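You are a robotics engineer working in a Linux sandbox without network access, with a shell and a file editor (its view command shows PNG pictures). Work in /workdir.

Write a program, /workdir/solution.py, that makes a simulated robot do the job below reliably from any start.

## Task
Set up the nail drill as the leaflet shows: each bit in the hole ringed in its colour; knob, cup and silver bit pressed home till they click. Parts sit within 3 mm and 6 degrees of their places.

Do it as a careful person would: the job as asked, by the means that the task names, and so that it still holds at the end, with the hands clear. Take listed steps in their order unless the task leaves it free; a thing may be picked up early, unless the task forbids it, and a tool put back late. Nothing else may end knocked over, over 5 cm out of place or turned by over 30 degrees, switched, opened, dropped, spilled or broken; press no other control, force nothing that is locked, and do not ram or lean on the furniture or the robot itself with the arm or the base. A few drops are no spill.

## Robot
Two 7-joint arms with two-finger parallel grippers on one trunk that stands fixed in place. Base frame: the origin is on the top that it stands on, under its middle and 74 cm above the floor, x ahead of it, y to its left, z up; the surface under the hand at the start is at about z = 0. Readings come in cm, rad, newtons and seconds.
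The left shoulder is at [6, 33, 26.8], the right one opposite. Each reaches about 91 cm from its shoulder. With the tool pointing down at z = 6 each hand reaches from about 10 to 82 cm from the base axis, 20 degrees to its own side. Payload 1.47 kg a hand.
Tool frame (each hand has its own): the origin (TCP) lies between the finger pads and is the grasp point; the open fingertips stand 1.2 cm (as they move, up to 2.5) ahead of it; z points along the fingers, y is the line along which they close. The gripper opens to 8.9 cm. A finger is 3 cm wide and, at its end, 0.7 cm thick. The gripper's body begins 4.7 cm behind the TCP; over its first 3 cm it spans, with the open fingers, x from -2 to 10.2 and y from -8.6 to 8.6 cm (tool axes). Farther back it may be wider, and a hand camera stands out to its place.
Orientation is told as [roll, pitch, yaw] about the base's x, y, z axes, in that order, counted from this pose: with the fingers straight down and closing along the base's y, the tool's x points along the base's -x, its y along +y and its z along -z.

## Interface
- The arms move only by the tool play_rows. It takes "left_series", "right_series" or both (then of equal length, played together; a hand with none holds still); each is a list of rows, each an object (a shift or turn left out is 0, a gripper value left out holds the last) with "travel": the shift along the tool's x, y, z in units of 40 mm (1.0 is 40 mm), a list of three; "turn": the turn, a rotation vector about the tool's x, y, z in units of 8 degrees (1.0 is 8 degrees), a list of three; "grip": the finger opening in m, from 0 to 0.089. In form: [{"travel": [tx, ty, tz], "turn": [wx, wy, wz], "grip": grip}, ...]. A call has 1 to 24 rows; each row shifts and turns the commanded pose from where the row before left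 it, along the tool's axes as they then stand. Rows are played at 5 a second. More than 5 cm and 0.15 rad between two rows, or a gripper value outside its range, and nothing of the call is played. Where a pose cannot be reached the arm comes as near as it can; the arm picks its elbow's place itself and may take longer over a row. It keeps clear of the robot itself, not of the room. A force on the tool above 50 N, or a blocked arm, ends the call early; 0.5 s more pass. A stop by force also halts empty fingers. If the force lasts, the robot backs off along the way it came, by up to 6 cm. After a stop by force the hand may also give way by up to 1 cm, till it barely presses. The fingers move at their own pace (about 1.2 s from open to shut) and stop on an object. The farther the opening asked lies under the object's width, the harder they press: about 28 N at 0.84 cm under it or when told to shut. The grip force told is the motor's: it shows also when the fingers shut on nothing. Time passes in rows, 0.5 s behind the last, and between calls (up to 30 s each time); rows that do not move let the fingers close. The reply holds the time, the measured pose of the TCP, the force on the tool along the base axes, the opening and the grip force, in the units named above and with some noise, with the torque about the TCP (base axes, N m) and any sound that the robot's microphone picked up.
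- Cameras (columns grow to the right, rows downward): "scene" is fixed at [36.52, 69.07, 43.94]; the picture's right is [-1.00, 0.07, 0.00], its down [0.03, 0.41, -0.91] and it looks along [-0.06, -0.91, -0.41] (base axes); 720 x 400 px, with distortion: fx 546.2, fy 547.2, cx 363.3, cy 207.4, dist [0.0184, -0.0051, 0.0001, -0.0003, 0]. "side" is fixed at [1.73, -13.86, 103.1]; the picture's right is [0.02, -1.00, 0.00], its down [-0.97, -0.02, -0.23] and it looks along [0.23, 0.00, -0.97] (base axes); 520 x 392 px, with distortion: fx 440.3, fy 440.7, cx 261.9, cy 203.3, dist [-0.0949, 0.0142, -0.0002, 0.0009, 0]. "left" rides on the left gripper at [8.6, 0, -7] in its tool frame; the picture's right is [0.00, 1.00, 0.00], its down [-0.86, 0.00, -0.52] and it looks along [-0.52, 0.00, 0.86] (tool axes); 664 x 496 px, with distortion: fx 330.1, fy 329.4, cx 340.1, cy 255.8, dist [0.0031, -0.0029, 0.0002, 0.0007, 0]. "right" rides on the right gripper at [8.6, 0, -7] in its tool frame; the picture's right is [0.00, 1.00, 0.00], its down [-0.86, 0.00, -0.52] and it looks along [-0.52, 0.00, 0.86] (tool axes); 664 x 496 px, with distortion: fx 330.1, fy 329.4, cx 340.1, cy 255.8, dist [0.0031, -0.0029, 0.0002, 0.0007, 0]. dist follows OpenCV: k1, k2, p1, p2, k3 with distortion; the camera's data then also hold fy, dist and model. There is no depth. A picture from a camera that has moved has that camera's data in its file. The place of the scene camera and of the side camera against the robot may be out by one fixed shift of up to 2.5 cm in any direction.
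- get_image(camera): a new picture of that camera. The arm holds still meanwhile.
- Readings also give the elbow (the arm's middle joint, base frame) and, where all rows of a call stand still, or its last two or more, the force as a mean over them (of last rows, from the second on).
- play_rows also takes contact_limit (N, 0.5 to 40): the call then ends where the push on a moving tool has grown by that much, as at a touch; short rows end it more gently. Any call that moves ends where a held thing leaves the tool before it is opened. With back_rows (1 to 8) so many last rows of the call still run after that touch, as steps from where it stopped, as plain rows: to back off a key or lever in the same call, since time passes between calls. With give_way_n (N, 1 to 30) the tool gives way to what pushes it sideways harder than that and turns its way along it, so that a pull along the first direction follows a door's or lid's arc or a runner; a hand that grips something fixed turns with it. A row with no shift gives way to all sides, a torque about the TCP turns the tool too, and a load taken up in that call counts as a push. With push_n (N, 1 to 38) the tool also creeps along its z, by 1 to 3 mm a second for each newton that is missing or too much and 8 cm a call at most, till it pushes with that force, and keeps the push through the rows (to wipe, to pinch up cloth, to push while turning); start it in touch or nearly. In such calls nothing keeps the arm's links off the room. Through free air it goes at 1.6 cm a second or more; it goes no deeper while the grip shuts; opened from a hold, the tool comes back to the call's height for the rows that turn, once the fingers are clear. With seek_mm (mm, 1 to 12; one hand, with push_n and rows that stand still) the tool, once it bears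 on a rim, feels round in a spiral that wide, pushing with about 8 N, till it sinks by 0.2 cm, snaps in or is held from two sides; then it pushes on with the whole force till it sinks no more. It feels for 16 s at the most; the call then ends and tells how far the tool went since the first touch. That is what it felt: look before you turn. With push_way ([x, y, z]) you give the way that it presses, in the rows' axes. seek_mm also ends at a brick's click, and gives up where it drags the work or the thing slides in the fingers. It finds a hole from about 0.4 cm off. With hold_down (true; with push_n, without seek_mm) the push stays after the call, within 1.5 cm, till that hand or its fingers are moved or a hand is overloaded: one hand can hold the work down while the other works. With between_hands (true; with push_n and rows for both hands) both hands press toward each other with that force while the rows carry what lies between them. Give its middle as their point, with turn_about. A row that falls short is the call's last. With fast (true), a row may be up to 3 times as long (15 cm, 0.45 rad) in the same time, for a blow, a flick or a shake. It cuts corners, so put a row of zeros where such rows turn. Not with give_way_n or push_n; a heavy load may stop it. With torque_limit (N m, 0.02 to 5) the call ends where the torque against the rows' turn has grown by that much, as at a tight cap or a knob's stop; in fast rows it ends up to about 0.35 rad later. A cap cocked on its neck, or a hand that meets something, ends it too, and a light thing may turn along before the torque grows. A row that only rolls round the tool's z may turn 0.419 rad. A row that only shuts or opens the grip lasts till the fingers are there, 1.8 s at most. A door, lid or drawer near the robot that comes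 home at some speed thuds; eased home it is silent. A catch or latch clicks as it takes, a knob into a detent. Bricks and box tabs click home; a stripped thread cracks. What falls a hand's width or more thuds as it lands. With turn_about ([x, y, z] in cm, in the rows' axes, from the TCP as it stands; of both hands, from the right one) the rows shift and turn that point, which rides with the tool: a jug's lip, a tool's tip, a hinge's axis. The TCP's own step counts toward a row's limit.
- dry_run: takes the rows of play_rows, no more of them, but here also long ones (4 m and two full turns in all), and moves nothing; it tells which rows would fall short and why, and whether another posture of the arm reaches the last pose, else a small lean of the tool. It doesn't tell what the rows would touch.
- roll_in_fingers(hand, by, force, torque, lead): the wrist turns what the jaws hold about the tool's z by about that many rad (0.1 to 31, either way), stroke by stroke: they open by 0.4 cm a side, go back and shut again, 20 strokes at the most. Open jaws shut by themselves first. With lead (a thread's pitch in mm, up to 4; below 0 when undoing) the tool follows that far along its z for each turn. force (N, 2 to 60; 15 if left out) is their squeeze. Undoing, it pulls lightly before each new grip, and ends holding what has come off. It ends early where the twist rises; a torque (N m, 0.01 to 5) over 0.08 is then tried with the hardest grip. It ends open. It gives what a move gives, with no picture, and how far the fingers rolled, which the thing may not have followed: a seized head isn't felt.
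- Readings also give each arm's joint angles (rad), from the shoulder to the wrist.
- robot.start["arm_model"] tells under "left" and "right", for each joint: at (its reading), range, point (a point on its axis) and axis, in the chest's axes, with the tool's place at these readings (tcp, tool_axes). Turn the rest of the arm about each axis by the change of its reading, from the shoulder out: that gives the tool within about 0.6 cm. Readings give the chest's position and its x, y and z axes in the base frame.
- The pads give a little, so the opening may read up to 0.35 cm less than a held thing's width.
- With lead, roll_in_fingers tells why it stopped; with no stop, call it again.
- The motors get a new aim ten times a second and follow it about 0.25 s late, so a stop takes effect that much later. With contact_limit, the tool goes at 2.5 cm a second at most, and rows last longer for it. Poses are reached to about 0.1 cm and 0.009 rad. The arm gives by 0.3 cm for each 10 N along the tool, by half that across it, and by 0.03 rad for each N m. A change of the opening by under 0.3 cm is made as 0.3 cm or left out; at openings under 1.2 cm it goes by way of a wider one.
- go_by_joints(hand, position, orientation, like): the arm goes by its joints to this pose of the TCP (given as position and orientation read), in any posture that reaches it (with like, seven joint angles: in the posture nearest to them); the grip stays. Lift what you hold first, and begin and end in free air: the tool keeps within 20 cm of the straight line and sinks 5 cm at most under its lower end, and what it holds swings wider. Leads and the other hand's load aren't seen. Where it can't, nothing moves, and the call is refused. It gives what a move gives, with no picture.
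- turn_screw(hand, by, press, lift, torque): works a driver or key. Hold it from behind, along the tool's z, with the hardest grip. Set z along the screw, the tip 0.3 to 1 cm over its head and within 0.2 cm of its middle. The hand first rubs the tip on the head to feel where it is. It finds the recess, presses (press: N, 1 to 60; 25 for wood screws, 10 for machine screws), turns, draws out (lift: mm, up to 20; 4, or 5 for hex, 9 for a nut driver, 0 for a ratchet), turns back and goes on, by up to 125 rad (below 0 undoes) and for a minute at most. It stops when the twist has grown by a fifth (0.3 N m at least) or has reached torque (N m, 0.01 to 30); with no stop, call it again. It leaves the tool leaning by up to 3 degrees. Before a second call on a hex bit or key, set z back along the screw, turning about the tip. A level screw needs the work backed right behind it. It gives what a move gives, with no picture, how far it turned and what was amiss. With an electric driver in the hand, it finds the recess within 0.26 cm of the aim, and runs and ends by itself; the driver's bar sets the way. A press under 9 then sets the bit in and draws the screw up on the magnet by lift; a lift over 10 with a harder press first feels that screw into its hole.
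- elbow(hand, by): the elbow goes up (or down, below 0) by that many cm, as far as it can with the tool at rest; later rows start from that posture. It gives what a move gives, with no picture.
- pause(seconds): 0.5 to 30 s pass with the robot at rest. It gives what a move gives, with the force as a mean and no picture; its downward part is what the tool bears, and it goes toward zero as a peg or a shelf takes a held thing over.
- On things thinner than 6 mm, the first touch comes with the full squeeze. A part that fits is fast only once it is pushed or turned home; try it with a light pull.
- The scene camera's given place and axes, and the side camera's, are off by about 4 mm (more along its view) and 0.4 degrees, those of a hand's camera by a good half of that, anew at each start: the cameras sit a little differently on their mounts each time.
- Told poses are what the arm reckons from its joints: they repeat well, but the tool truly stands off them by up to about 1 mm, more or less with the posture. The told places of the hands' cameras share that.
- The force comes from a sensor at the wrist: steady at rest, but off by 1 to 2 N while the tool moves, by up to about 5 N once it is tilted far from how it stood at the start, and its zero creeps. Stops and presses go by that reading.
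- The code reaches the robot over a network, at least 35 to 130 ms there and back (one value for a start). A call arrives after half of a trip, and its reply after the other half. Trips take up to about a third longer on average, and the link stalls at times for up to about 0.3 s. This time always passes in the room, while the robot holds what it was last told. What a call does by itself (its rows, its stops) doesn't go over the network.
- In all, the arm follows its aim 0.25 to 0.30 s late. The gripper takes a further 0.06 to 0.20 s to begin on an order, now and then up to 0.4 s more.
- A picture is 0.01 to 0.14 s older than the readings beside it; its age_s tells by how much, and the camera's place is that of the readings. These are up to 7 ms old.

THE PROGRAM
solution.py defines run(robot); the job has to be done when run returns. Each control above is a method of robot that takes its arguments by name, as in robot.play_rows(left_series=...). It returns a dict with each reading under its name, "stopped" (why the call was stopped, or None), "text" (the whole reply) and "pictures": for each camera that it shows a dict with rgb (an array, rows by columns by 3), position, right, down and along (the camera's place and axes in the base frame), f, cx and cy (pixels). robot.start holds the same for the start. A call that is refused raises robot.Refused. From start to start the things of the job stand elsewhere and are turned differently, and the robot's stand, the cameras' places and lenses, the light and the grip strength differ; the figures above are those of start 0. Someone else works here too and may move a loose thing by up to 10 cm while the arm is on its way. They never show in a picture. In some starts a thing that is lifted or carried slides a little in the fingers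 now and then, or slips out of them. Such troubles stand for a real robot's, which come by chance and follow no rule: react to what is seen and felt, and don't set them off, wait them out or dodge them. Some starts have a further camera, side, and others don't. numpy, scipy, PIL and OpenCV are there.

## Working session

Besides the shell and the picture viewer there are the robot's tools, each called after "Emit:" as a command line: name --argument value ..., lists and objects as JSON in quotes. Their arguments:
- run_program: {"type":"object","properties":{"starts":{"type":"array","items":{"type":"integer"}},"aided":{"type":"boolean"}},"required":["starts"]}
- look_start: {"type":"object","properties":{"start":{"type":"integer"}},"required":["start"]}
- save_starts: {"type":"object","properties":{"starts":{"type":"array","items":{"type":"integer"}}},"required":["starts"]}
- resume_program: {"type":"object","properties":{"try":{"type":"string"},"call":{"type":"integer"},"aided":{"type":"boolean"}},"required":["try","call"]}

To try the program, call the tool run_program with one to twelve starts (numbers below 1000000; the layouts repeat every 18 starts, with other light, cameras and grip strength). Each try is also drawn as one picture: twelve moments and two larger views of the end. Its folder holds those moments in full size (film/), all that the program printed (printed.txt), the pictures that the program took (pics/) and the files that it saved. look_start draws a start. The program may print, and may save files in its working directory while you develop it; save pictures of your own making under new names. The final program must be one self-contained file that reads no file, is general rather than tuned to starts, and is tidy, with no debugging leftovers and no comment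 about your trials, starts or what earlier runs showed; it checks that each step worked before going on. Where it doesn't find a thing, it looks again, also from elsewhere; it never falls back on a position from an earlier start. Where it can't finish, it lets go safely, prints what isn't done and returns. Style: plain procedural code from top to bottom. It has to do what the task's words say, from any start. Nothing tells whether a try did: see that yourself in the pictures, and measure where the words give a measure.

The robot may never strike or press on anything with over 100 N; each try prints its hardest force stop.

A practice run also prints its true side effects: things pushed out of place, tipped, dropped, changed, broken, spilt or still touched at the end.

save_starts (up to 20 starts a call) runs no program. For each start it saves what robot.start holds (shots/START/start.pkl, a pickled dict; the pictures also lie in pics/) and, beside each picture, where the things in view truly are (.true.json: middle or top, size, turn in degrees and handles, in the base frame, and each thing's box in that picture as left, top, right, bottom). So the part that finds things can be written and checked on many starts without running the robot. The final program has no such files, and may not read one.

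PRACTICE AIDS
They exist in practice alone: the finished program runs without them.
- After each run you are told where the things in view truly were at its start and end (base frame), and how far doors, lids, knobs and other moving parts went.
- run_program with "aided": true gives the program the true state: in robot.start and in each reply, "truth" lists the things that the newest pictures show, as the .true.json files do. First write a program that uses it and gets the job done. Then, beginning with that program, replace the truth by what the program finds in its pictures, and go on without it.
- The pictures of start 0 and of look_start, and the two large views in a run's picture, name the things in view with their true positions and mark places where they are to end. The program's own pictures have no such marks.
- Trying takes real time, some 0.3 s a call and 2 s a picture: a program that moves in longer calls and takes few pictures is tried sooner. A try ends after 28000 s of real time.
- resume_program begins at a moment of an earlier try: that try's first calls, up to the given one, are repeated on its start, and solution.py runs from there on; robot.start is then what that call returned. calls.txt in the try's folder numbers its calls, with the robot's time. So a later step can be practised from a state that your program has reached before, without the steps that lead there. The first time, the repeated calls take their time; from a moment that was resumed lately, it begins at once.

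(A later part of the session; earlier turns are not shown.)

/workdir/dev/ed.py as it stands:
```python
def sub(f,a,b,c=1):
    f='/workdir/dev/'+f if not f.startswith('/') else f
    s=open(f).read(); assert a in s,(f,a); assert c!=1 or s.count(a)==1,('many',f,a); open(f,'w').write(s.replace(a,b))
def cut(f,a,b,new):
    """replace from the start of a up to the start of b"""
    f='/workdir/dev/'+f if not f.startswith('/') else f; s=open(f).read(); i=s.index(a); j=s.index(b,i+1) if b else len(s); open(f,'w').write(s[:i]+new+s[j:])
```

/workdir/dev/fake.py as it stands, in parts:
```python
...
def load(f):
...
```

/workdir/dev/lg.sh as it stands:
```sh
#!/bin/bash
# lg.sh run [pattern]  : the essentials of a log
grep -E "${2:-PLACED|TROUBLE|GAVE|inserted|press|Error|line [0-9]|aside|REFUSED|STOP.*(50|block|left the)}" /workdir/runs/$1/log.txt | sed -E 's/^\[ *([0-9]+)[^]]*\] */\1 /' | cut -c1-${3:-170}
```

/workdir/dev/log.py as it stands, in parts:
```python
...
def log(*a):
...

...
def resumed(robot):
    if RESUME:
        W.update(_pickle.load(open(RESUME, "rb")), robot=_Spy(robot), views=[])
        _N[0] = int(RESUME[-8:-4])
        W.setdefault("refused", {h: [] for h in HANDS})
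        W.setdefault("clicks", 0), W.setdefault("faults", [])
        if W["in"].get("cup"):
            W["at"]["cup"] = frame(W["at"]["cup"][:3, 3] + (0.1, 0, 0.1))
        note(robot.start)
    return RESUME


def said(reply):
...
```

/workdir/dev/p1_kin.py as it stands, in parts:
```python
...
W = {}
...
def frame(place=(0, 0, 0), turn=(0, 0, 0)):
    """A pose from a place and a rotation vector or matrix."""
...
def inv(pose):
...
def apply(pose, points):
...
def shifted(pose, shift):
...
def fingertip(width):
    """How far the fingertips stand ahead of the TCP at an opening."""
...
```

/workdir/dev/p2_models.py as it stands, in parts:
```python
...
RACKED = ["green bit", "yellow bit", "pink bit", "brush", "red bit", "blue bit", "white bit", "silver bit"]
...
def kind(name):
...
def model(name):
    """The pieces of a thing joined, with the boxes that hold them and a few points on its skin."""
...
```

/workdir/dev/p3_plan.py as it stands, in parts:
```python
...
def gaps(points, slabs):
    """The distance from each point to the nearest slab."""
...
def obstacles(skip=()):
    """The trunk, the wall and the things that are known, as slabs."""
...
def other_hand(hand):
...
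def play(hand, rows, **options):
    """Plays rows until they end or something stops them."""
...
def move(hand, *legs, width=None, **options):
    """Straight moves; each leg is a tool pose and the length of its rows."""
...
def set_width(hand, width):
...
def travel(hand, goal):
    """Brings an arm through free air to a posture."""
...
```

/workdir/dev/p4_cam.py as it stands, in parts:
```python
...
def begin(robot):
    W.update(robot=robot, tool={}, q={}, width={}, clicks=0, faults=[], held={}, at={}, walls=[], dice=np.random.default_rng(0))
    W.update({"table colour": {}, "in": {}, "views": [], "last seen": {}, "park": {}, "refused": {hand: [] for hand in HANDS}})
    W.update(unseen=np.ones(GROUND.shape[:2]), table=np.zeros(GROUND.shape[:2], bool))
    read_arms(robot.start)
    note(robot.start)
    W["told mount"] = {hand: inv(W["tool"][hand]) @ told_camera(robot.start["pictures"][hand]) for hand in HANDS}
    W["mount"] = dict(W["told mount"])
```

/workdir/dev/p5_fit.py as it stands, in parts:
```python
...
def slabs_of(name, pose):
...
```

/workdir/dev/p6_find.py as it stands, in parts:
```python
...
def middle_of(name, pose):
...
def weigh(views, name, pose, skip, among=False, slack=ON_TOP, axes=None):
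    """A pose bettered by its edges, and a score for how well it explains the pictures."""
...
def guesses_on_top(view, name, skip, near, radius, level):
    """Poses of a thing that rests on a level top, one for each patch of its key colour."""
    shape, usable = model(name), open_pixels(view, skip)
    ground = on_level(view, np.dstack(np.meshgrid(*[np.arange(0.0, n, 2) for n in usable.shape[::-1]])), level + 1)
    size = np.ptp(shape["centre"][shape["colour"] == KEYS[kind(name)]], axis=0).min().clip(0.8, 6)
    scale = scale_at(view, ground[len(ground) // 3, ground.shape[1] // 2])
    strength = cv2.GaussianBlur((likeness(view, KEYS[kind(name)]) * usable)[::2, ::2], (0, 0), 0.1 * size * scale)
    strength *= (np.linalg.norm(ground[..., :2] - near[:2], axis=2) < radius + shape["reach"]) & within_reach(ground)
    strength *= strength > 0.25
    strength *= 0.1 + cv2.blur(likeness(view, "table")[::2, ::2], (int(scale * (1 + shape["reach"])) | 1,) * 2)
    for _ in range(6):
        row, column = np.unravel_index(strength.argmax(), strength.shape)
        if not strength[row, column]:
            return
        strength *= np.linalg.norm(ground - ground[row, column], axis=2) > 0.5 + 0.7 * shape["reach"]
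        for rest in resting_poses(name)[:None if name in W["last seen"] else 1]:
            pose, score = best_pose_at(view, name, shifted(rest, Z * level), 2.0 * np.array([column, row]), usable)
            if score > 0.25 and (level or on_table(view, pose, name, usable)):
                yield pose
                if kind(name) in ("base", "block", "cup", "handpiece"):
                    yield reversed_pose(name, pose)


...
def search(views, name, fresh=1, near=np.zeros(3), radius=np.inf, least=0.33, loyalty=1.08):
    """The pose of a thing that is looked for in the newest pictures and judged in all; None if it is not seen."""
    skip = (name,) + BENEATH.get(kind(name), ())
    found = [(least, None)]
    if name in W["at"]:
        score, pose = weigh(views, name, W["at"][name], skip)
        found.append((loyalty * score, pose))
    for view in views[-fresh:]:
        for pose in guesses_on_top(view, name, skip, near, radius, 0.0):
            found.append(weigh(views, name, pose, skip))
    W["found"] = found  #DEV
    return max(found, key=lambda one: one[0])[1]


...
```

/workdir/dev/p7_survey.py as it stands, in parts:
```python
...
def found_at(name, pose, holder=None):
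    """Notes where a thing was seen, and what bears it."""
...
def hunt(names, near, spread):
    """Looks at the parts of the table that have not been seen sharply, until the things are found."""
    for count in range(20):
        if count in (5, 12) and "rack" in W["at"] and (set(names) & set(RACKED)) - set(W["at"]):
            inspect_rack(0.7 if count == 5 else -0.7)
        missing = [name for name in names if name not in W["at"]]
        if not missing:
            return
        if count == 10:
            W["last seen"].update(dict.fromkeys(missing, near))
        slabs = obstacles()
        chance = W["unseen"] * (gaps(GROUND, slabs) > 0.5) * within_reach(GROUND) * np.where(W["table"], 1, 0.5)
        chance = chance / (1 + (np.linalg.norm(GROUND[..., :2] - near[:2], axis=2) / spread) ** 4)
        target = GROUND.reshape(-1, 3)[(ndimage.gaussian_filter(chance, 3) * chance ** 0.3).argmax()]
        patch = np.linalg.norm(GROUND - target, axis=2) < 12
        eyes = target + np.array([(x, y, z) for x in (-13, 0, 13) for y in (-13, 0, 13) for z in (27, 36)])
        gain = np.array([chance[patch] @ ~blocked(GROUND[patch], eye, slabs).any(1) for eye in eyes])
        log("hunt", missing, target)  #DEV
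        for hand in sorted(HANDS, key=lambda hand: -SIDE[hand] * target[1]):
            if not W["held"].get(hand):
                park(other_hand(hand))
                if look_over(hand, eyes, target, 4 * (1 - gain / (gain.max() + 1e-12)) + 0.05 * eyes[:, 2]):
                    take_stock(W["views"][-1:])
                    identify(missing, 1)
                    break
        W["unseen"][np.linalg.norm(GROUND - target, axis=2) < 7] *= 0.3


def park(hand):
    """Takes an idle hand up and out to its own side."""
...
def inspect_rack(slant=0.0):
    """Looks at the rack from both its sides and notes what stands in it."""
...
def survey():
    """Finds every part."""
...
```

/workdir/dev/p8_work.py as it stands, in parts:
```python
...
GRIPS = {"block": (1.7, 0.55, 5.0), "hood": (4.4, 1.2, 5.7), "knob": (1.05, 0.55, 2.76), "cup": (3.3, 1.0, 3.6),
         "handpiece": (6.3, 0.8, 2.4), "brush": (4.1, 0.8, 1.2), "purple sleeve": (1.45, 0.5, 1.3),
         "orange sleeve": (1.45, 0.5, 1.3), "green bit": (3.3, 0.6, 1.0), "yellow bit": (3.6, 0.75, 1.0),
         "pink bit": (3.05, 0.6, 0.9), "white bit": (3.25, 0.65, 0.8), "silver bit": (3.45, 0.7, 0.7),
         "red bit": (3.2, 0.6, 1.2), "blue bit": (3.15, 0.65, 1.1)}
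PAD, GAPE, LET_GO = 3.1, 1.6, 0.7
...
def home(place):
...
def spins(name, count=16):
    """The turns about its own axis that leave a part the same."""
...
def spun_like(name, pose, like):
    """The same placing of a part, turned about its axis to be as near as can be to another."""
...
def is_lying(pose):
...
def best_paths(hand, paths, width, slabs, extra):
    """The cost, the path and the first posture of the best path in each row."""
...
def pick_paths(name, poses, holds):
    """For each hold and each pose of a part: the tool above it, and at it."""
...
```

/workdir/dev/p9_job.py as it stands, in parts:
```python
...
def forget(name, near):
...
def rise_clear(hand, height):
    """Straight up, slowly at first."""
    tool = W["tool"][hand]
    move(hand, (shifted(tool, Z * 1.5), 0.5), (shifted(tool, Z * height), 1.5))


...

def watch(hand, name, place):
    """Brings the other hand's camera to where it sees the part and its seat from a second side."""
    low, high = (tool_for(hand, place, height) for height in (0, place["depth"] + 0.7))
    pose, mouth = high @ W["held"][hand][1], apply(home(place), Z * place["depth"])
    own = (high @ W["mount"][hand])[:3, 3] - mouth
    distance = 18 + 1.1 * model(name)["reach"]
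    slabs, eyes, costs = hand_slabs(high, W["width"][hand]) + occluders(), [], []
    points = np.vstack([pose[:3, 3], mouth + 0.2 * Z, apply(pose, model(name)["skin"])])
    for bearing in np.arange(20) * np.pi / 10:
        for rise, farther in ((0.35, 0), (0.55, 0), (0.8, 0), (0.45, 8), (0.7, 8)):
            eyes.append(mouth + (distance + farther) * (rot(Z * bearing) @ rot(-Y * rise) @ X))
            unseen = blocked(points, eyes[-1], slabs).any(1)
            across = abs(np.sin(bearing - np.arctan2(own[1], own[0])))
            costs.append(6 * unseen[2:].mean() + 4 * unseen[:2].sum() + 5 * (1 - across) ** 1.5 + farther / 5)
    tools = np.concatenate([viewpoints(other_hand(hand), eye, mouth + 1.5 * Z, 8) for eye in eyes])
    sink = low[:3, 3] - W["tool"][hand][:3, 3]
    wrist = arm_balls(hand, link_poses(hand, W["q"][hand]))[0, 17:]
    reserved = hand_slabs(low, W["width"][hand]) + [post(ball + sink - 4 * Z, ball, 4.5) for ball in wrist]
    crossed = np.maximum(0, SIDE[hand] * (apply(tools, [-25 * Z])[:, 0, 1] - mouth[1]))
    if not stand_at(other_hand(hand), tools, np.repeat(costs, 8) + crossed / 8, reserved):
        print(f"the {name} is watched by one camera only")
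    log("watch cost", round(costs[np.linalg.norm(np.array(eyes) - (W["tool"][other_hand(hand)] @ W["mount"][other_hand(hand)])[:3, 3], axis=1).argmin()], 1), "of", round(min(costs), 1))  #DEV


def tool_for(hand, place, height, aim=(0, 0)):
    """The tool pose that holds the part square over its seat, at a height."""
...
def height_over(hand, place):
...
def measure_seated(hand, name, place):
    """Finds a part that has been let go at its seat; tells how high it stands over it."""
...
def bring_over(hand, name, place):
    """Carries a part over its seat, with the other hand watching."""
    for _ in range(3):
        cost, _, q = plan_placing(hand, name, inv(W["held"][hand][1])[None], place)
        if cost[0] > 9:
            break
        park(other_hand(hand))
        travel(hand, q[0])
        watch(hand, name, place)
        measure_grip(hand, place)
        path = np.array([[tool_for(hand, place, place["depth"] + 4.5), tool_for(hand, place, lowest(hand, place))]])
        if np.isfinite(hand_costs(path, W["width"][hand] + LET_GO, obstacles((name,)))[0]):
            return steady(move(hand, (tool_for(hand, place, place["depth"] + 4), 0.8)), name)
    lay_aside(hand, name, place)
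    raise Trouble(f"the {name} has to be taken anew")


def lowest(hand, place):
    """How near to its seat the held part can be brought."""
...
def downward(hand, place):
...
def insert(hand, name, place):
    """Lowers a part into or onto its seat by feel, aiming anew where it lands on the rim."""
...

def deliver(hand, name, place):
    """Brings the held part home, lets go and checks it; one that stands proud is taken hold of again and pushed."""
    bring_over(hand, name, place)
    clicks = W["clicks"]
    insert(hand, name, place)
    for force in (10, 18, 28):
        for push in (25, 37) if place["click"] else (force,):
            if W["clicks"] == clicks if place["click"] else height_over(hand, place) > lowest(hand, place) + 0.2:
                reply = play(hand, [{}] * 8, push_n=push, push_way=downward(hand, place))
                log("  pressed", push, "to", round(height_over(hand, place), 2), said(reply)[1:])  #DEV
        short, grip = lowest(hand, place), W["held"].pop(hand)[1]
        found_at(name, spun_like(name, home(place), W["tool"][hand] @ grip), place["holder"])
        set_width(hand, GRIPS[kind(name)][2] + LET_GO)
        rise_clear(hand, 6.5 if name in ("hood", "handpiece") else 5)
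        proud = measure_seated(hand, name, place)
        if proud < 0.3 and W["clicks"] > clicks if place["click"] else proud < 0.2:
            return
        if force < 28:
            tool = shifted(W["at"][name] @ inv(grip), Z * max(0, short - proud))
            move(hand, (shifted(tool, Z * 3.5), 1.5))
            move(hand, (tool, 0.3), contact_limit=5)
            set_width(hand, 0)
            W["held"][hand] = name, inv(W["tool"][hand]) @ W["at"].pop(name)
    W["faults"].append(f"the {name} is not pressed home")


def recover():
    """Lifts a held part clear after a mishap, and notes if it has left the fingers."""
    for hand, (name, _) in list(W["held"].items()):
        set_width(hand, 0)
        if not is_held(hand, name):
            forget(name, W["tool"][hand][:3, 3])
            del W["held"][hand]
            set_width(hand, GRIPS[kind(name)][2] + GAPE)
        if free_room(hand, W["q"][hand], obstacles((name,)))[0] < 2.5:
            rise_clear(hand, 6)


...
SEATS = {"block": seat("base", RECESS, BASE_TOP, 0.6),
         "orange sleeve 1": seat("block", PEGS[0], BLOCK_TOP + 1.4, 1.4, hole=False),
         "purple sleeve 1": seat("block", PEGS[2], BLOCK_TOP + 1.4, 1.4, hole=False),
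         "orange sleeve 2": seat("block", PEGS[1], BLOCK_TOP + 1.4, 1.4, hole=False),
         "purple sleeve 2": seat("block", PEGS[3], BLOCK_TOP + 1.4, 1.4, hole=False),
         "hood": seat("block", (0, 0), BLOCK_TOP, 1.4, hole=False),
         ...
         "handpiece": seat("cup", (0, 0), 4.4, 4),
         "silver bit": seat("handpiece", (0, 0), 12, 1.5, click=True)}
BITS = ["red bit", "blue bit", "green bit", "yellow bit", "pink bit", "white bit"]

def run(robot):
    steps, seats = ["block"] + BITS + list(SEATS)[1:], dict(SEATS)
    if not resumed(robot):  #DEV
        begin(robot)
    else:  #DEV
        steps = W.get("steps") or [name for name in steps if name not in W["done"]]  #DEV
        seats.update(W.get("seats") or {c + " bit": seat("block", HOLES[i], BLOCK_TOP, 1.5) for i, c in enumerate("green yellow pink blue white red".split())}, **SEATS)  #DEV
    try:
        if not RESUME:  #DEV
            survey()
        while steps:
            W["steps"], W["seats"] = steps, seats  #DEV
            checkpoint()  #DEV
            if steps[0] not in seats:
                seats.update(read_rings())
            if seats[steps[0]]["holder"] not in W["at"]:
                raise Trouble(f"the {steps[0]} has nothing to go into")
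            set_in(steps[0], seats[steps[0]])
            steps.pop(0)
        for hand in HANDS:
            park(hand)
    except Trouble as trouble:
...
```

```bash
cd /workdir && python - <<'E'
import sys; sys.path.insert(0,'dev')
from ed import *
sub('log.py','''        if W["in"].get("cup"):
            W["at"]["cup"] = frame(W["at"]["cup"][:3, 3] + (0.1, 0, 0.1))
''','')
sub('p9_job.py','''    """Straight up, slowly at first."""
    tool = W["tool"][hand]
    move(hand, (shifted(tool, Z * 1.5), 0.5), (shifted(tool, Z * height), 1.5))
''','''    """Straight up; the first step takes up what the arm has given under a push."""
    tool = W["tool"][hand]
    move(hand, (shifted(tool, Z * 1.4), 1.5))
    move(hand, (shifted(W["tool"][hand], Z * (tool[2, 3] + height - W["tool"][hand][2, 3])), 1.5))
''')
sub('p9_job.py','(0, 0), 12, 1.5, click=True)','(0, 0), 12, 1.6, click=True)')
cut('p9_job.py','def deliver(','def recover(','''def press_on_top(hand, name, place, force):
    """Pushes a part that stands in its seat with the fingertips."""
    width, pose = max(0.0, GRIPS[kind(name)][2] - 1.3) * (name == "cup"), home(place)
    top = apply(W["at"][name], Z * model(name)["edge"][:, 2].max())
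    holds = np.array([frame(turn=Y * (np.pi - tilt)) @ frame(-Z * fingertip(width)) for tilt in (0, -0.1, 0.1)])
    paths = pick_paths(name, frame(top + 0.3 * Z, pose[:3, :3]) @ spins(name), holds)
    cost, paths, q = best_paths(hand, paths, width, obstacles((name,)), np.array([[0], [1], [1]]))
    if np.isfinite(cost.min()):
        park(other_hand(hand))
        travel(hand, q[cost.argmin()])
        set_width(hand, width)
        tool = paths[cost.argmin(), 1]
        move(hand, (shifted(tool, Z * 0.3), 0.5), (shifted(tool, Z * -0.8), 0.12), contact_limit=4)
        reply = play(hand, [{}] * 8, push_n=force, push_way=downward(hand, place))
        log("  pressed on top", force, W["tool"][hand][:3, 3] - tool[:3, 3], said(reply)[1:])  #DEV
        rise_clear(hand, 4)
        set_width(hand, GRIPS[kind(name)][2] + GAPE)
        watch(hand, name, place)


def deliver(hand, name, place):
    """Brings the held part home, lets go and checks it; one that stands proud is pushed again."""
    bring_over(hand, name, place)
    clicks = W["clicks"]
    insert(hand, name, place)
    for force in (10, 18, 28):
        if hand in W["held"]:
            for push in (22, 34) if place["click"] else (force,):
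                if W["clicks"] == clicks if place["click"] else height_over(hand, place) > lowest(hand, place) + 0.2:
                    reply = play(hand, [{}] * 8, push_n=push, push_way=downward(hand, place))
                    log("  pressed", push, "to", round(height_over(hand, place), 2), said(reply)[1:])  #DEV
            short, grip = lowest(hand, place), W["held"].pop(hand)[1]
            pose = spun_like(name, home(place), W["tool"][hand] @ grip)
            found_at(name, shifted(pose, Z * 0), place["holder"])
            set_width(hand, GRIPS[kind(name)][2] + LET_GO)
            rise_clear(hand, 6.5 if name in ("hood", "handpiece") else 4.5)
        else:
            press_on_top(hand, name, place, force + 10)
        proud = measure_seated(hand, name, place)
        if proud < 0.3 and W["clicks"] > clicks if place["click"] else proud < 0.2:
            return
        if force < 28 and not place["click"]:
            tool = shifted(W["at"][name] @ inv(grip), Z * max(0, short - proud))
            move(hand, (shifted(tool, Z * 3.5), 1.5))
            move(hand, (tool, 0.3), contact_limit=5)
            set_width(hand, 0)
            W["held"][hand] = name, inv(W["tool"][hand]) @ W["at"].pop(name)
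    W["faults"].append(f"the {name} is not pressed home")


''')
sub('p9_job.py','''            pose = spun_like(name, home(place), W["tool"][hand] @ grip)
            found_at(name, shifted(pose, Z * 0), place["holder"])
''','''            found_at(name, spun_like(name, home(place), W["tool"][hand] @ grip), place["holder"])
''')
# the watcher works from the part's pose, held or not
cut('p9_job.py','def watch(','    own = (high','''def watch(hand, name, place, high, low):
    """Brings the other hand's camera to where it sees the part and its seat from a second side.

    The working hand will go between the tool poses high and low.
    """
    pose, mouth = shifted(home(place), high[:3, 3] - low[:3, 3]), apply(home(place), Z * place["depth"])
''')
sub('p9_job.py','''        travel(hand, q[0])
        watch(hand, name, place)''','''        travel(hand, q[0])
        watch(hand, name, place, tool_for(hand, place, place["depth"] + 0.7), tool_for(hand, place, 0))''')
sub('p9_job.py','''GAPE)
        watch(hand, name, place)''','''GAPE)
        watch(hand, name, place, W["tool"][hand], W["tool"][hand])''')
sub('p7_survey.py','''    for count in range(20):
        if count in (5, 12) and "rack" in W["at"] and (set(names) & set(RACKED)) - set(W["at"]):
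            inspect_rack(0.7 if count == 5 else -0.7)
''','''    for count in range(20):
        if count in (0, 5, 12) and "rack" in W["at"] and (set(names) & set(RACKED)) - set(W["at"]):
            if count or gaps(near, slabs_of("rack", W["at"]["rack"])) < 3:
                inspect_rack({0: 0.3, 5: -0.7, 12: 0.7}[count])
''')
sub('p6_find.py','''            found.append(weigh(views, name, pose, skip))
    W["found"]''','''            if all(one != name or np.linalg.norm(spot - middle_of(name, pose)) > 2.5 for one, spot in W["mistaken"]):
                found.append(weigh(views, name, pose, skip))
    W["found"]''')
sub('p4_cam.py','faults=[], held','faults=[], mistaken=[], held')
sub('log.py','W.setdefault("faults", [])','W.setdefault("faults", []), W.setdefault("mistaken", [])')
sub('p9_job.py','''    for _ in range(6):
        try:
            if not W["held"]:''','''    for attempt in range(7):
        try:
            if not W["held"]:
                if attempt in (3, 5) and name in W["at"]:
                    W["mistaken"] += [(name, middle_of(name, W["at"][name]))] * (attempt == 5)
                    forget(name, W["at"][name][:3, 3])''')
sub('p9_job.py','''    steps, seats = ["block"] + BITS + list(SEATS)[1:], dict(SEATS)''','''    steps, seats = ["block"] + BITS + list(SEATS)[1:], dict(SEATS)''')
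sub('p9_job.py','''            survey()
''','''            survey()
            steps[1:7] = sorted(BITS, key=lambda name: not is_lying(W["at"].get(name, np.eye(4))))
''')
sub('p9_job.py','''BITS = ["red bit", "blue bit", "green bit", "yellow bit", "pink bit", "white bit"]''','''BITS = ["red bit", "blue bit", "green bit", "yellow bit", "pink bit", "white bit"]''')
E
dev/build.sh
```

```text
(no output)
```

Emit:
run_program --starts '[1,2,3,4,5,6]' --aided true

```text
start 1: the program ran to its end; ended at 33 s after 23 calls; force stops 0; side effects: none; picture: runs/019_start1/film.png
truly, at the start (base frame, cm): bit block middle [4.5, -18.0, 1.7], turned 136.0 degrees; green bullet bit middle [34.9, 3.1, 3.0], turned 91.0 degrees; yellow barrel bit middle [34.7, 12.7, 2.8], turned 91.0 degrees; pink cone bit middle [35.0, -3.3, 2.8], turned 91.0 degrees; white flame bit middle [34.9, -0.1, 2.8], turned 91.0 degrees; red drum bit middle [24.8, 7.4, 0.6], turned 15.0 degrees; wire brush middle [35.0, -6.4, 3.7], turned 91.0 degrees; orange sanding sleeve middle [36.4, -52.9, 1.0], turned 13.0 degrees; orange sanding sleeve middle [28.8, -44.5, 1.0], turned 81.0 degrees; purple sanding sleeve middle [33.1, -51.4, 1.0], turned 111.0 degrees; purple sanding sleeve middle [28.5, -60.3, 1.0], turned -76.0 degrees; clear hood middle [46.8, 6.2, 2.8], turned 91.0 degrees; drill handpiece middle [40.5, -46.9, 1.8], turned -1.0 degrees; speed knob middle [18.5, -48.6, 0.9], turned 57.0 degrees; charging cup middle [47.5, -41.0, 1.8], turned 150.0 degrees; silver carbide bit middle [34.8, 6.3, 2.7], turned 91.0 degrees
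truly, at the end (base frame, cm): bit block middle [4.5, -18.0, 1.7], turned 136.0 degrees; green bullet bit middle [34.9, 3.1, 3.0], turned 91.0 degrees; yellow barrel bit middle [34.7, 12.7, 2.8], turned 91.0 degrees; pink cone bit middle [35.0, -3.3, 2.8], turned 91.0 degrees; blue ball bit middle [29.6, -2.9, 0.4], turned 23.0 degrees; white flame bit middle [34.9, -0.1, 2.8], turned 91.0 degrees; red drum bit middle [24.8, 7.4, 0.6], turned 15.0 degrees; wire brush middle [35.0, -6.4, 3.7], turned 91.0 degrees; orange sanding sleeve middle [36.4, -52.9, 1.0], turned 13.0 degrees; orange sanding sleeve middle [28.8, -44.5, 1.0], turned 81.0 degrees; purple sanding sleeve middle [33.1, -51.4, 1.0], turned 111.0 degrees; purple sanding sleeve middle [28.5, -60.3, 1.0], turned -76.0 degrees; clear hood middle [46.8, 6.2, 2.8], turned 91.0 degrees; drill handpiece middle [40.5, -46.9, 1.8], turned -1.0 degrees; speed knob middle [18.5, -48.6, 0.9], turned 57.0 degrees; charging cup middle [47.5, -41.0, 1.8], turned 150.0 degrees
Not done: the drill's base and the leaflet were not found; the block is not set in; the red bit is not set in; the blue bit is not set in; the green bit is not set in; the yellow bit is not set in; the pink bit is not set in; the white bit is not set in; the orange sleeve 1 is not set in; the purple sleeve 1 is not set in; the orange sleeve 2 is not set in; the purple sleeve 2 is not set in; the hood is not set in; the knob is not set in; the brush is not set in; the cup is not set in; the handpiece is not set in; the silver bit is not set in

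start 2: the program ran to its end; ended at 1060 s after 782 calls; force stops 0; side effects: none; picture: runs/019_start2/film.png
truly, at the start (base frame, cm): bit block middle [13.7, 63.5, 1.7], turned 97.0 degrees; green bullet bit middle [33.2, 51.6, 3.0], turned 87.0 degrees; yellow barrel bit middle [33.7, 61.2, 2.8], turned 87.0 degrees; pink cone bit middle [32.8, 45.2, 2.8], turned 87.0 degrees; blue ball bit middle [14.7, 39.8, 0.4], turned 3.0 degrees; white flame bit middle [33.0, 48.4, 2.8], turned 87.0 degrees; red drum bit middle [20.6, 58.3, 0.6], turned -49.0 degrees; wire brush middle [32.6, 42.1, 3.7], turned 87.0 degrees; orange sanding sleeve middle [25.8, 5.6, 1.0], turned -92.0 degrees; purple sanding sleeve middle [45.1, 19.9, 1.0], turned 99.0 degrees; clear hood middle [42.7, 58.6, 2.8], turned 74.0 degrees; drill handpiece middle [41.8, -0.9, 1.8], turned 8.0 degrees; speed knob middle [49.6, 20.2, 0.9], turned 28.0 degrees; charging cup middle [18.7, 27.5, 1.8], turned 26.0 degrees; silver carbide bit middle [33.4, 54.8, 2.7], turned 87.0 degrees; handpiece rest middle [41.6, 0.5, 0.7], turned -82.0 degrees
truly, at the end (base frame, cm): bit block middle [32.5, 28.8, 6.1], turned -90.0 degrees; green bullet bit middle [33.9, 34.5, 7.3], turned -23.0 degrees; yellow barrel bit middle [34.0, 31.7, 7.1], turned -155.0 degrees; pink cone bit middle [34.0, 28.7, 7.1], turned 135.0 degrees; blue ball bit middle [14.7, 39.8, 0.4], turned 3.0 degrees; white flame bit middle [31.0, 31.7, 7.1], turned 45.0 degrees; red drum bit middle [31.1, 28.7, 6.8], turned -84.0 degrees; wire brush middle [26.4, 35.0, 6.3], turned -90.0 degrees; orange sanding sleeve middle [34.1, 25.9, 7.4], turned -116.0 degrees; orange sanding sleeve middle [34.0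, 22.9, 7.4], turned -143.0 degrees; purple sanding sleeve middle [31.0, 23.0, 7.4], turned -29.0 degrees; purple sanding sleeve middle [31.1, 25.8, 7.4], turned 106.0 degrees; clear hood middle [32.6, 28.8, 7.8], turned 90.0 degrees; drill handpiece middle [33.0, 16.6, 10.6], turned 76.0 degrees; speed knob middle [26.7, 16.5, 5.9], turned -29.0 degrees; charging cup middle [32.9, 16.5, 6.4], turned -102.0 degrees
the left arm has no free way
the left arm has no free way
the left arm has no free way
the left arm has no free way
the left arm has no free way
the cup has to be taken anew
Not done: the blue bit is not found

start 3: the program ran to its end; ended at 1052 s after 641 calls; force stops 0; side effects: none; picture: runs/019_start3/film.png
truly, at the start (base frame, cm): bit block middle [19.0, 50.8, 1.7], turned -137.0 degrees; green bullet bit middle [31.9, 57.9, 3.0], turned 83.0 degrees; yellow barrel bit middle [33.1, 67.4, 2.8], turned 83.0 degrees; pink cone bit middle [31.2, 51.5, 2.8], turned 83.0 degrees; blue ball bit middle [49.8, 28.2, 0.4], turned -81.0 degrees; white flame bit middle [31.5, 54.7, 2.8], turned 83.0 degrees; red drum bit middle [49.8, 36.1, 0.6], turned 77.0 degrees; wire brush middle [30.8, 48.5, 3.7], turned 83.0 degrees; orange sanding sleeve middle [42.2, 0.9, 1.0], turned 25.0 degrees; orange sanding sleeve middle [36.5, -14.8, 1.0], turned -168.0 degrees; purple sanding sleeve middle [47.2, -9.1, 1.0], turned -87.0 degrees; purple sanding sleeve middle [31.9, 7.8, 1.0], turned 8.0 degrees; clear hood middle [50.5, 59.6, 2.8], turned -161.0 degrees; drill handpiece middle [31.4, -1.8, 1.8], turned -5.0 degrees; speed knob middle [18.6, 9.2, 0.9], turned 169.0 degrees; charging cup middle [8.6, 3.0, 1.8], turned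 24.0 degrees
truly, at the end (base frame, cm): bit block middle [32.3, 28.7, 6.1], turned -90.0 degrees; green bullet bit middle [33.9, 34.4, 7.3], turned 162.0 degrees; yellow barrel bit middle [33.7, 31.5, 7.1], turned 0.0 degrees; pink cone bit middle [33.7, 28.8, 7.1], turned 130.0 degrees; blue ball bit middle [30.9, 34.5, 6.8], turned -72.0 degrees; white flame bit middle [30.9, 31.5, 7.1], turned 38.0 degrees; red drum bit middle [30.7, 28.7, 6.8], turned -167.0 degrees; wire brush middle [26.3, 34.9, 6.3], turned 179.0 degrees; orange sanding sleeve middle [33.7, 25.8, 7.4], turned 5.0 degrees; orange sanding sleeve middle [33.8, 23.0, 7.4], turned 120.0 degrees; purple sanding sleeve middle [30.8, 25.9, 7.4], turned -53.0 degrees; purple sanding sleeve middle [30.8, 23.0, 7.4], turned 152.0 degrees; clear hood middle [32.2, 28.8, 7.8], turned 90.0 degrees; drill handpiece middle [31.4, -1.8, 1.8], turned -5.0 degrees; speed knob middle [26.4, 16.5, 5.9], turned -149.0 degrees; charging cup middle [8.6, 3.0, 1.8], turned 24.0 degrees
the red bit has to be taken anew
the orange sleeve 2 does not go in
there is no way to take the cup
there is no way to take the cup
there is no way to take the cup
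there is no way to take the cup
there is no way to take the cup
Not done: the cup is not found; the handpiece has nothing to go into; the handpiece is not set in; the silver bit is not set in

start 4: the program ran to its end; ended at 1182 s after 723 calls; force stops 0; side effects: none; picture: runs/019_start4/film.png
truly, at the start (base frame, cm): bit block middle [18.0, 13.1, 1.7], turned -90.0 degrees; green bullet bit middle [34.5, 13.3, 3.0], turned 90.0 degrees; yellow barrel bit middle [34.5, 22.9, 2.8], turned 90.0 degrees; pink cone bit middle [34.5, 6.9, 2.8], turned 90.0 degrees; blue ball bit middle [10.6, -10.9, 0.4], turned 88.0 degrees; white flame bit middle [34.5, 10.1, 2.8], turned 90.0 degrees; red drum bit middle [28.9, 25.6, 0.6], turned 100.0 degrees; wire brush middle [34.5, 3.8, 3.7], turned 90.0 degrees; orange sanding sleeve middle [22.4, -50.9, 1.0], turned 59.0 degrees; orange sanding sleeve middle [15.2, -19.4, 1.0], turned 12.0 degrees; purple sanding sleeve middle [43.8, -31.1, 1.0], turned -147.0 degrees; purple sanding sleeve middle [17.8, -12.5, 1.0], turned 12.0 degrees; clear hood middle [48.1, 19.1, 2.8], turned -160.0 degrees; drill handpiece middle [38.0, -42.6, 1.8], turned 26.0 degrees; speed knob middle [40.1, 6.4, 0.9], turned -81.0 degrees; charging cup middle [43.4, -19.0, 1.8], turned -90.0 degrees
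truly, at the end (base frame, cm): bit block middle [32.5, -11.2, 6.1], turned -90.0 degrees; green bullet bit middle [33.8, -5.5, 7.2], turned -162.0 degrees; yellow barrel bit middle [33.9, -8.4, 7.1], turned 114.0 degrees; pink cone bit middle [33.9, -11.2, 7.1], turned 54.0 degrees; blue ball bit middle [30.9, -5.5, 6.8], turned -54.0 degrees; red drum bit middle [30.9, -11.2, 6.8], turned -72.0 degrees; wire brush middle [27.5, -5.9, 8.1], turned 123.0 degrees; orange sanding sleeve middle [33.7, -12.6, 7.4], turned 96.0 degrees; orange sanding sleeve middle [34.0, -17.1, 7.4], turned -125.0 degrees; purple sanding sleeve middle [31.0, -17.1, 7.4], turned -87.0 degrees; purple sanding sleeve middle [31.0, -14.1, 7.4], turned 169.0 degrees; clear hood middle [32.4, -11.2, 7.8], turned -90.0 degrees; drill handpiece middle [32.9, -23.5, 10.6], turned -146.0 degrees; speed knob middle [26.7, -23.5, 5.9], turned -140.0 degrees; charging cup middle [32.9, -23.5, 6.4], turned -125.0 degrees; silver carbide bit middle [32.9, -23.4, 17.0], turned 42.0 degrees
the brush is not seen in its place
the cup has to be taken anew
Not done: the brush is not found

start 5: the program ran to its end; ended at 130 s after 75 calls; force stops 0; side effects: none; picture: runs/019_start5/film.png
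truly, at the start (base frame, cm): bit block middle [7.2, 19.2, 1.7], turned -53.0 degrees; green bullet bit middle [35.2, 32.2, 3.0], turned 97.0 degrees; yellow barrel bit middle [34.1, 41.7, 2.8], turned 97.0 degrees; pink cone bit middle [36.0, 25.9, 2.8], turned 97.0 degrees; blue ball bit middle [34.5, 47.9, 0.4], turned -55.0 degrees; white flame bit middle [35.6, 29.0, 2.8], turned 97.0 degrees; red drum bit middle [45.5, 4.7, 0.6], turned -8.0 degrees; wire brush middle [36.3, 22.8, 3.7], turned 97.0 degrees; orange sanding sleeve middle [17.3, -37.2, 1.0], turned 114.0 degrees; orange sanding sleeve middle [25.0, -20.3, 1.0], turned 117.0 degrees; purple sanding sleeve middle [4.2, -24.2, 1.0], turned 170.0 degrees; purple sanding sleeve middle [28.7, -19.5, 1.0], turned 25.0 degrees; clear hood middle [51.6, 27.1, 2.8], turned -9.0 degrees; drill handpiece middle [36.9, -21.2, 1.8], turned 30.0 degrees; speed knob middle [26.4, -32.1, 0.9], turned -163.0 degrees; charging cup middle [16.5, 3.1, 1.8], turned 29.0 degrees
truly, at the end (base frame, cm): bit block middle [32.5, 3.8, 6.1], turned 90.0 degrees; green bullet bit middle [35.2, 32.2, 3.0], turned 97.0 degrees; yellow barrel bit middle [34.1, 41.7, 2.8], turned 97.0 degrees; red drum bit middle [45.5, 4.7, 0.6], turned -8.0 degrees; wire brush middle [36.3, 22.8, 3.7], turned 97.0 degrees; orange sanding sleeve middle [17.3, -37.2, 1.0], turned 114.0 degrees; orange sanding sleeve middle [25.0, -20.3, 1.0], turned 117.0 degrees; purple sanding sleeve middle [4.2, -24.2, 1.0], turned 170.0 degrees; purple sanding sleeve middle [28.7, -19.5, 1.0], turned 25.0 degrees; clear hood middle [51.6, 27.1, 2.8], turned -9.0 degrees; drill handpiece middle [36.9, -21.2, 1.8], turned 30.0 degrees; speed knob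 middle [26.4, -32.1, 0.9], turned -163.0 degrees; charging cup middle [16.5, 3.1, 1.8], turned 29.0 degrees; nail drill base middle [30.5, 0.0, 3.0], turned -90.0 degrees; bit strip middle [35.0, 33.9, 1.0], turned -83.0 degrees; handpiece rest middle [36.2, -20.0, 0.7], turned -60.0 degrees
Not done: the rings on the block cannot be read; the red bit is not set in; the blue bit is not set in; the green bit is not set in; the yellow bit is not set in; the pink bit is not set in; the white bit is not set in; the orange sleeve 1 is not set in; the purple sleeve 1 is not set in; the orange sleeve 2 is not set in; the purple sleeve 2 is not set in; the hood is not set in; the knob is not set in; the brush is not set in; the cup is not set in; the handpiece is not set in; the silver bit is not set in

start 6: the program ran to its end; ended at 1118 s after 764 calls; force stops 0; side effects: none; picture: runs/019_start6/film.png
truly, at the start (base frame, cm): bit block middle [9.5, 15.7, 1.7], turned 81.0 degrees; green bullet bit middle [38.1, 12.1, 3.0], turned 88.0 degrees; yellow barrel bit middle [38.4, 21.7, 2.8], turned 88.0 degrees; pink cone bit middle [37.9, 5.7, 2.8], turned 88.0 degrees; white flame bit middle [38.0, 8.9, 2.8], turned 88.0 degrees; red drum bit middle [27.1, 9.4, 0.6], turned -153.0 degrees; wire brush middle [37.8, 2.6, 3.7], turned 88.0 degrees; orange sanding sleeve middle [36.3, -32.9, 1.0], turned 61.0 degrees; orange sanding sleeve middle [15.7, -28.2, 1.0], turned -157.0 degrees; purple sanding sleeve middle [25.4, -30.9, 1.0], turned 70.0 degrees; purple sanding sleeve middle [29.6, -31.9, 1.0], turned 52.0 degrees; clear hood middle [47.2, -0.4, 2.8], turned 96.0 degrees; drill handpiece middle [30.5, -41.8, 1.8], turned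 -11.0 degrees; speed knob middle [18.4, -8.5, 0.9], turned 46.0 degrees; charging cup middle [17.0, -21.6, 1.8], turned 146.0 degrees; silver carbide bit middle [38.2, 15.3, 2.7], turned 88.0 degrees
truly, at the end (base frame, cm): bit block middle [32.6, -11.3, 6.1], turned -90.0 degrees; green bullet bit middle [34.1, -5.5, 7.3], turned -23.0 degrees; yellow barrel bit middle [34.1, -8.3, 7.1], turned -180.0 degrees; pink cone bit middle [34.1, -11.3, 7.1], turned 135.0 degrees; blue ball bit middle [31.1, -5.5, 6.8], turned 56.0 degrees; white flame bit middle [31.1, -8.4, 7.1], turned 44.0 degrees; red drum bit middle [31.1, -11.3, 6.8], turned -12.0 degrees; wire brush middle [26.5, -5.2, 6.3], turned 53.0 degrees; orange sanding sleeve middle [34.1, -17.1, 7.4], turned 97.0 degrees; orange sanding sleeve middle [34.1, -14.2, 7.4], turned 140.0 degrees; purple sanding sleeve middle [31.1, -14.2, 7.4], turned 42.0 degrees; purple sanding sleeve middle [31.1, -17.1, 7.4], turned 20.0 degrees; clear hood middle [32.5, -11.3, 7.8], turned 90.0 degrees; drill handpiece middle [33.1, -23.6, 10.6], turned -124.0 degrees; speed knob middle [26.9, -23.7, 5.9], turned -28.0 degrees; charging cup middle [33.1, -23.6, 6.4], turned -23.0 degrees
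the left arm has no free way
the fingers met something over the blue bit: None
the left arm has no free way
the blue bit has to be taken anew
the right arm has no free way
the right arm has no free way
the right arm has no free way
the fingers met something over the orange sleeve 1: None
the right arm was stopped on its way: stopped (right hand): the held thing left the tool; the commanded pose is now the measured one
the silver bit is not where it was
the left arm was stopped on its way: stopped (left hand): the held thing left the tool; the commanded pose is now the measured one
The nail drill is set up.
```

```bash
cd /workdir; for i in 1 2 3 4 5 6; do tail -1 runs/019_start$i/log.txt | cut -c1-60; done; dev/lg.sh 019_start1 "found|leaflet|calib|look"; dev/lg.sh 019_start5 "found|leaflet|calib|PLACED|rings|part vs"
```

```text
[  23   32.9    78 cpu  19] END ["the drill's base and the l
[ 688 1059.5  1916 cpu 184] END ['the blue bit is not found'
[ 636 1052.0  1991 cpu 220] END ['the cup is not found', 'th
[ 713 1182.4  2205 cpu 198] END ['the brush is not found'] 1
[  71  129.8   235 cpu  43] END ['the rings on the block can
[ 673 1117.9  1958 cpu 191] END [] 0
2 look left [45.76 -6.34 40.01] z[-0.  0. -1.] yaw-180.0
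4 look left [45.76 -6.34 40.01] z[-0.  0. -1.] yaw-180.0
6 look left [45.76 -6.34 40.  ] z[-0.  0. -1.] yaw-180.0
7 calib left 0.76 [ 0.16 -0.17  0.15]
9 look right [ 18.59 -70.91  39.98] z[ 0.  0. -1.] yaw-180.0
11 look right [ 18.59 -70.91  39.98] z[ 0.  0. -1.] yaw-180.0
13 look right [ 18.59 -70.91  39.98] z[ 0.  0. -1.] yaw-180.0
14 calib right 0.81 [ 0.32 -0.01 -0.02]
17 look left [30.36 24.11 38.12] z[ 0.18 -0.39 -0.9 ] yaw-58.7
19 look left [38.3  19.27 37.6 ] z[ 0.5  -0.27 -0.82] yaw-43.5
21 look left [31.83 32.52 36.19] z[ 0.48  0.11 -0.87] yaw-11.5
23 look left [23.43 16.71 35.68] z[ 0.19 -0.51 -0.84] yaw-56.7
23 found base 0.35 [ 30.29 -23.07  -0.01] z[0. 0. 1.] yaw-90.6
23 leaflet 0.27 0.22 1254 [45.8  -6.95 -0.01] z[0. 0. 1.] yaw-84.6
23 END ["the drill's base and the leaflet were not found", 'the block is not set in', 'the red bit is not set in'] 18
7 calib left 0.82 [-0.04 -0.13 -0.09]
14 calib right 0.8 [ 0.08  0.11 -0.41]
25 found base 0.77 [30.51 -0.09  0.07] z[0. 0. 1.] yaw-90.0
25 leaflet 0.62 0.69 1110 [ 52.89 -10.96   0.04] z[0. 0. 1.] yaw-91.7
27 found rack 0.61 [35.15 33.86  0.01] z[0. 0. 1.] yaw-83.4
27 found block 0.43 [ 7.19 19.02 -0.03] z[0. 0. 1.] yaw127.5
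27 found handpiece 0.47 [ 33.85 -16.07   1.81] z[ 0.5  -0.87  0.  ] yaw30.0
27 found hood 0.76 [51.81 27.03  0.  ] z[0. 0. 1.] yaw171.3
27 found cup 0.69 [18.33  4.14  1.82] z[-0.87 -0.49  0.  ] yaw-60.6
27 found knob 0.55 [ 26.41 -32.21   0.  ] z[0. 0. 1.] yaw36.4
27 found purple sleeve 1 0.74 [ 28.7  -19.57   0.01] z[0. 0. 1.] yaw127.0
27 found orange sleeve 1 0.67 [ 25.03 -20.3   -0.  ] z[0. 0. 1.] yaw-123.6
27 found orange sleeve 2 0.51 [ 17.24 -37.08   0.  ] z[0. 0. 1.] yaw-48.3
31 found red bit 0.61 [45.58  6.48  0.6 ] z[-0.13 -0.99  0.  ] yaw-7.6
31 found blue bit 0.56 [33.21 46.74  0.12] z[0.8  0.59 0.13] yaw126.3
34 found purple sleeve 2 0.73 [  4.27 -24.1   -0.  ] z[0. 0. 1.] yaw-22.5
45 REFUSED go_by_joints it found no way there; nothing moved [ 1.74 -0.5  -0.27  2.54  1.36 -0.29  0.36]
46 REFUSED go_by_joints it found no way there; nothing moved [ 1.74 -0.5  -0.27  2.54  1.36 -0.29  0.36]
48 REFUSED go_by_joints it found no way there; nothing moved [ 0.84 -0.1  -0.    2.46 -0.    0.78  2.41]
48 REFUSED go_by_joints it found no way there; nothing moved [ 1.27 -0.3  -0.12  2.5   0.67  0.26  1.4 ]
54 part vs seat 0.33 [ 0.06 -0.    5.2 ] z[-0.01 -0.    1.  ] yaw0.4
58 part vs seat 0.37 [-0.13 -0.01  1.4 ] z[ 0.05 -0.01  1.  ] yaw-0.3
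61 part vs seat 0.42 [0.08 0.03 0.06] z[-0.01  0.    1.  ] yaw0.1
66 PLACED block 0.45 [0.07 0.05 0.03] z[ 0.   -0.01  1.  ] yaw0.0
69 rings ['yellow', 'green', 'red', 'white', 'blue', 'pink'] [1.13 0.82 0.08 0.1  0.55 0.07] [-0.48  0.51 -0.5   0.52  0.53  0.44 -0.49  0.52 -0.5   0.52 -0.    0.63]
71 rings ['blue', 'green', 'red', 'yellow', 'white', 'pink'] [0.54 0.83 0.08 1.15 0.11 0.07] [-0.5   0.54 -0.5   0.53  0.52  0.44 -0.49  0.53 -0.49  0.53  0.01  0.64]
71 END ['the rings on the block cannot be read', 'the red bit is not set in', 'the blue bit is not set in'] 17
```

```bash
cd /workdir && cut -c1-170 runs/019_start1/log.txt | sed -n 15,60p; python - <<'E'
import pickle,numpy as np
np.set_printoptions(precision=2,suppress=True)
for i in range(18):
    s=pickle.load(open(f'/workdir/shots/{i}/start.pkl','rb')); print(i,s['left_position'],s['right_position'],np.round(s['left_orientation'][2],2),np.round(s['right_orientation'][2],2))
E
```

```text
[  14   12.8    20 cpu   1]     play r 1  [18.58, -70.97, 39.98] F [0.0, 0.0, -0.2] w 8.88 g 0.0   
[  14   12.8    20 cpu   2] calib right 0.81 [ 0.32 -0.01 -0.02]
[  15   15.6    24 cpu   2]     go_b l 0  [28.32, 13.64, 45.02] F [-0.2, 0.1, -0.1] w 8.88 g 0.1  dq0.05 q[-0.1 -0.6  0.4  1.9  0.4  1.9 -1.2]  
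[  16   16.9    25 cpu   2]     go_b l 0  [30.34, 24.11, 38.08] F [-0.7, 0.2, -1.0] w 8.88 g 0.1  dq0.03 q[-0.3 -1.   0.1  2.4  0.5  1.6 -1.2]  
[  17   16.9    26 cpu   2]     look left [30.36 24.11 38.12] z[ 0.18 -0.39 -0.9 ] yaw-58.7
[  17   16.9    27 cpu   2] stand_at the right arm has no free way
[  17   16.9    27 cpu   3] stand_at the right arm has no free way
[  17   16.9    27 cpu   3] stand_at the right arm has no free way
[  17   16.9    27 cpu   3] stand_at the right arm has no free way
[  17   16.9    28 cpu   3] stand_at the right arm has no free way
[  17   16.9    28 cpu   4] stand_at the right arm has no free way
[  17   16.9    28 cpu   4] stand_at the right arm has no free way
[  18   20.1    31 cpu   4]     go_b l 0  [38.24, 19.26, 37.6] F [-0.7, 0.1, -1.1] w 8.88 g 0.0  dq0.00 q[-0.1 -1.   0.3  2.5  0.5  1.  -0.7]  
[  19   20.1    33 cpu   4]     look left [38.3  19.27 37.6 ] z[ 0.5  -0.27 -0.82] yaw-43.5
[  19   20.1    33 cpu   4] stand_at the right arm has no free way
[  19   20.1    34 cpu   4] stand_at the right arm has no free way
[  19   20.1    34 cpu   5] stand_at the right arm has no free way
[  19   20.1    35 cpu   5] stand_at the right arm has no free way
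[  19   20.1    36 cpu   5] stand_at the right arm has no free way
[  19   20.1    37 cpu   6] stand_at the right arm has no free way
[  20   26.1    47 cpu   8]     go_b l 0  [31.78, 32.5, 36.16] F [-0.2, -0.1, -0.4] w 8.88 g 0.1  dq0.02 q[-0.3 -1.2  0.2  2.7  0.2  1.2 -0.3]  
[  21   26.1    49 cpu   9]     look left [31.83 32.52 36.19] z[ 0.48  0.11 -0.87] yaw-11.5
[  21   26.1    50 cpu   9] stand_at the right arm has no free way
[  21   26.1    50 cpu   9] stand_at the right arm has no free way
[  21   26.1    50 cpu   9] stand_at the right arm has no free way
[  21   26.1    50 cpu  10] stand_at the right arm has no free way
[  21   26.1    51 cpu  10] stand_at the right arm has no free way
[  21   26.1    51 cpu  10] stand_at the right arm has no free way
[  22   32.9    61 cpu  14]     go_b l 0  [23.39, 16.73, 35.68] F [-0.8, 0.1, -1.1] w 8.88 g 0.0  dq0.02 q[-0.1 -1.3  0.1  2.6  0.7  1.6 -1. ]  
[  23   32.9    62 cpu  14]     look left [23.43 16.71 35.68] z[ 0.19 -0.51 -0.84] yaw-56.7
[  23   32.9    63 cpu  14] stand_at the right arm has no free way
[  23   32.9    64 cpu  14] stand_at the right arm has no free way
[  23   32.9    64 cpu  14] stand_at the right arm has no free way
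[  23   32.9    65 cpu  15] stand_at the right arm has no free way
[  23   32.9    66 cpu  15] stand_at the right arm has no free way
[  23   32.9    77 cpu  19] found base 0.35 [ 30.29 -23.07  -0.01] z[0. 0. 1.] yaw-90.6
[  23   32.9    78 cpu  19] leaflet 0.27 0.22 1254 [45.8  -6.95 -0.01] z[0. 0. 1.] yaw-84.6
[  23   32.9    78 cpu  19] END ["the drill's base and the leaflet were not found", 'the block is not set in', 'the red bit is not set in'] 18
0 [41.12, 21.27, 31.12] [36.42, -14.4, 32.48] 0.0 0.0
1 [45.81, -6.38, 23.27] [18.64, -70.98, 34.14] 0.0 0.0
2 [37.19, 52.25, 36.34] [46.28, 2.29, 35.26] 0.0 0.0
3 [6.79, 73.07, 36.09] [39.05, 3.15, 27.89] 0.0 0.0
4 [40.64, 22.13, 26.6] [35.39, -16.69, 35.22] 0.0 -0.01
5 [39.03, 24.99, 29.84] [46.25, -1.75, 35.21] 0.0 0.0
6 [37.51, 11.21, 34.9] [41.95, -33.03, 26.1] 0.0 0.0
7 [40.94, 21.58, 32.88] [38.26, -8.39, 33.38] 0.0 0.0
8 [38.61, 6.47, 33.78] [35.35, -29.96, 33.29] 0.0 0.0
9 [41.61, 20.32, 29.33] [36.25, -14.89, 34.7] 0.0 0.0
10 [42.14, 19.13, 28.1] [38.45, -7.41, 30.48] 0.0 0.0
11 [38.97, 24.97, 28.17] [37.43, -11.45, 31.99] 0.0 0.0
12 [43.31, 16.27, 29.86] [43.16, -16.58, 30.13] -0.0 0.0
13 [45.18, 27.01, 29.8] [35.63, -16.33, 35.31] 0.0 -0.0
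14 [6.83, 73.03, 32.87] [38.58, 6.5, 30.5] 0.0 0.0
15 [43.29, 16.39, 26.88] [34.9, -17.8, 35.38] 0.0 0.0
16 [47.19, 45.18, 32.35] [46.22, -2.92, 28.32] 0.0 0.0
17 [35.33, 29.9, 33.0] [38.14, -8.84, 30.87] 0.0 0.0
```

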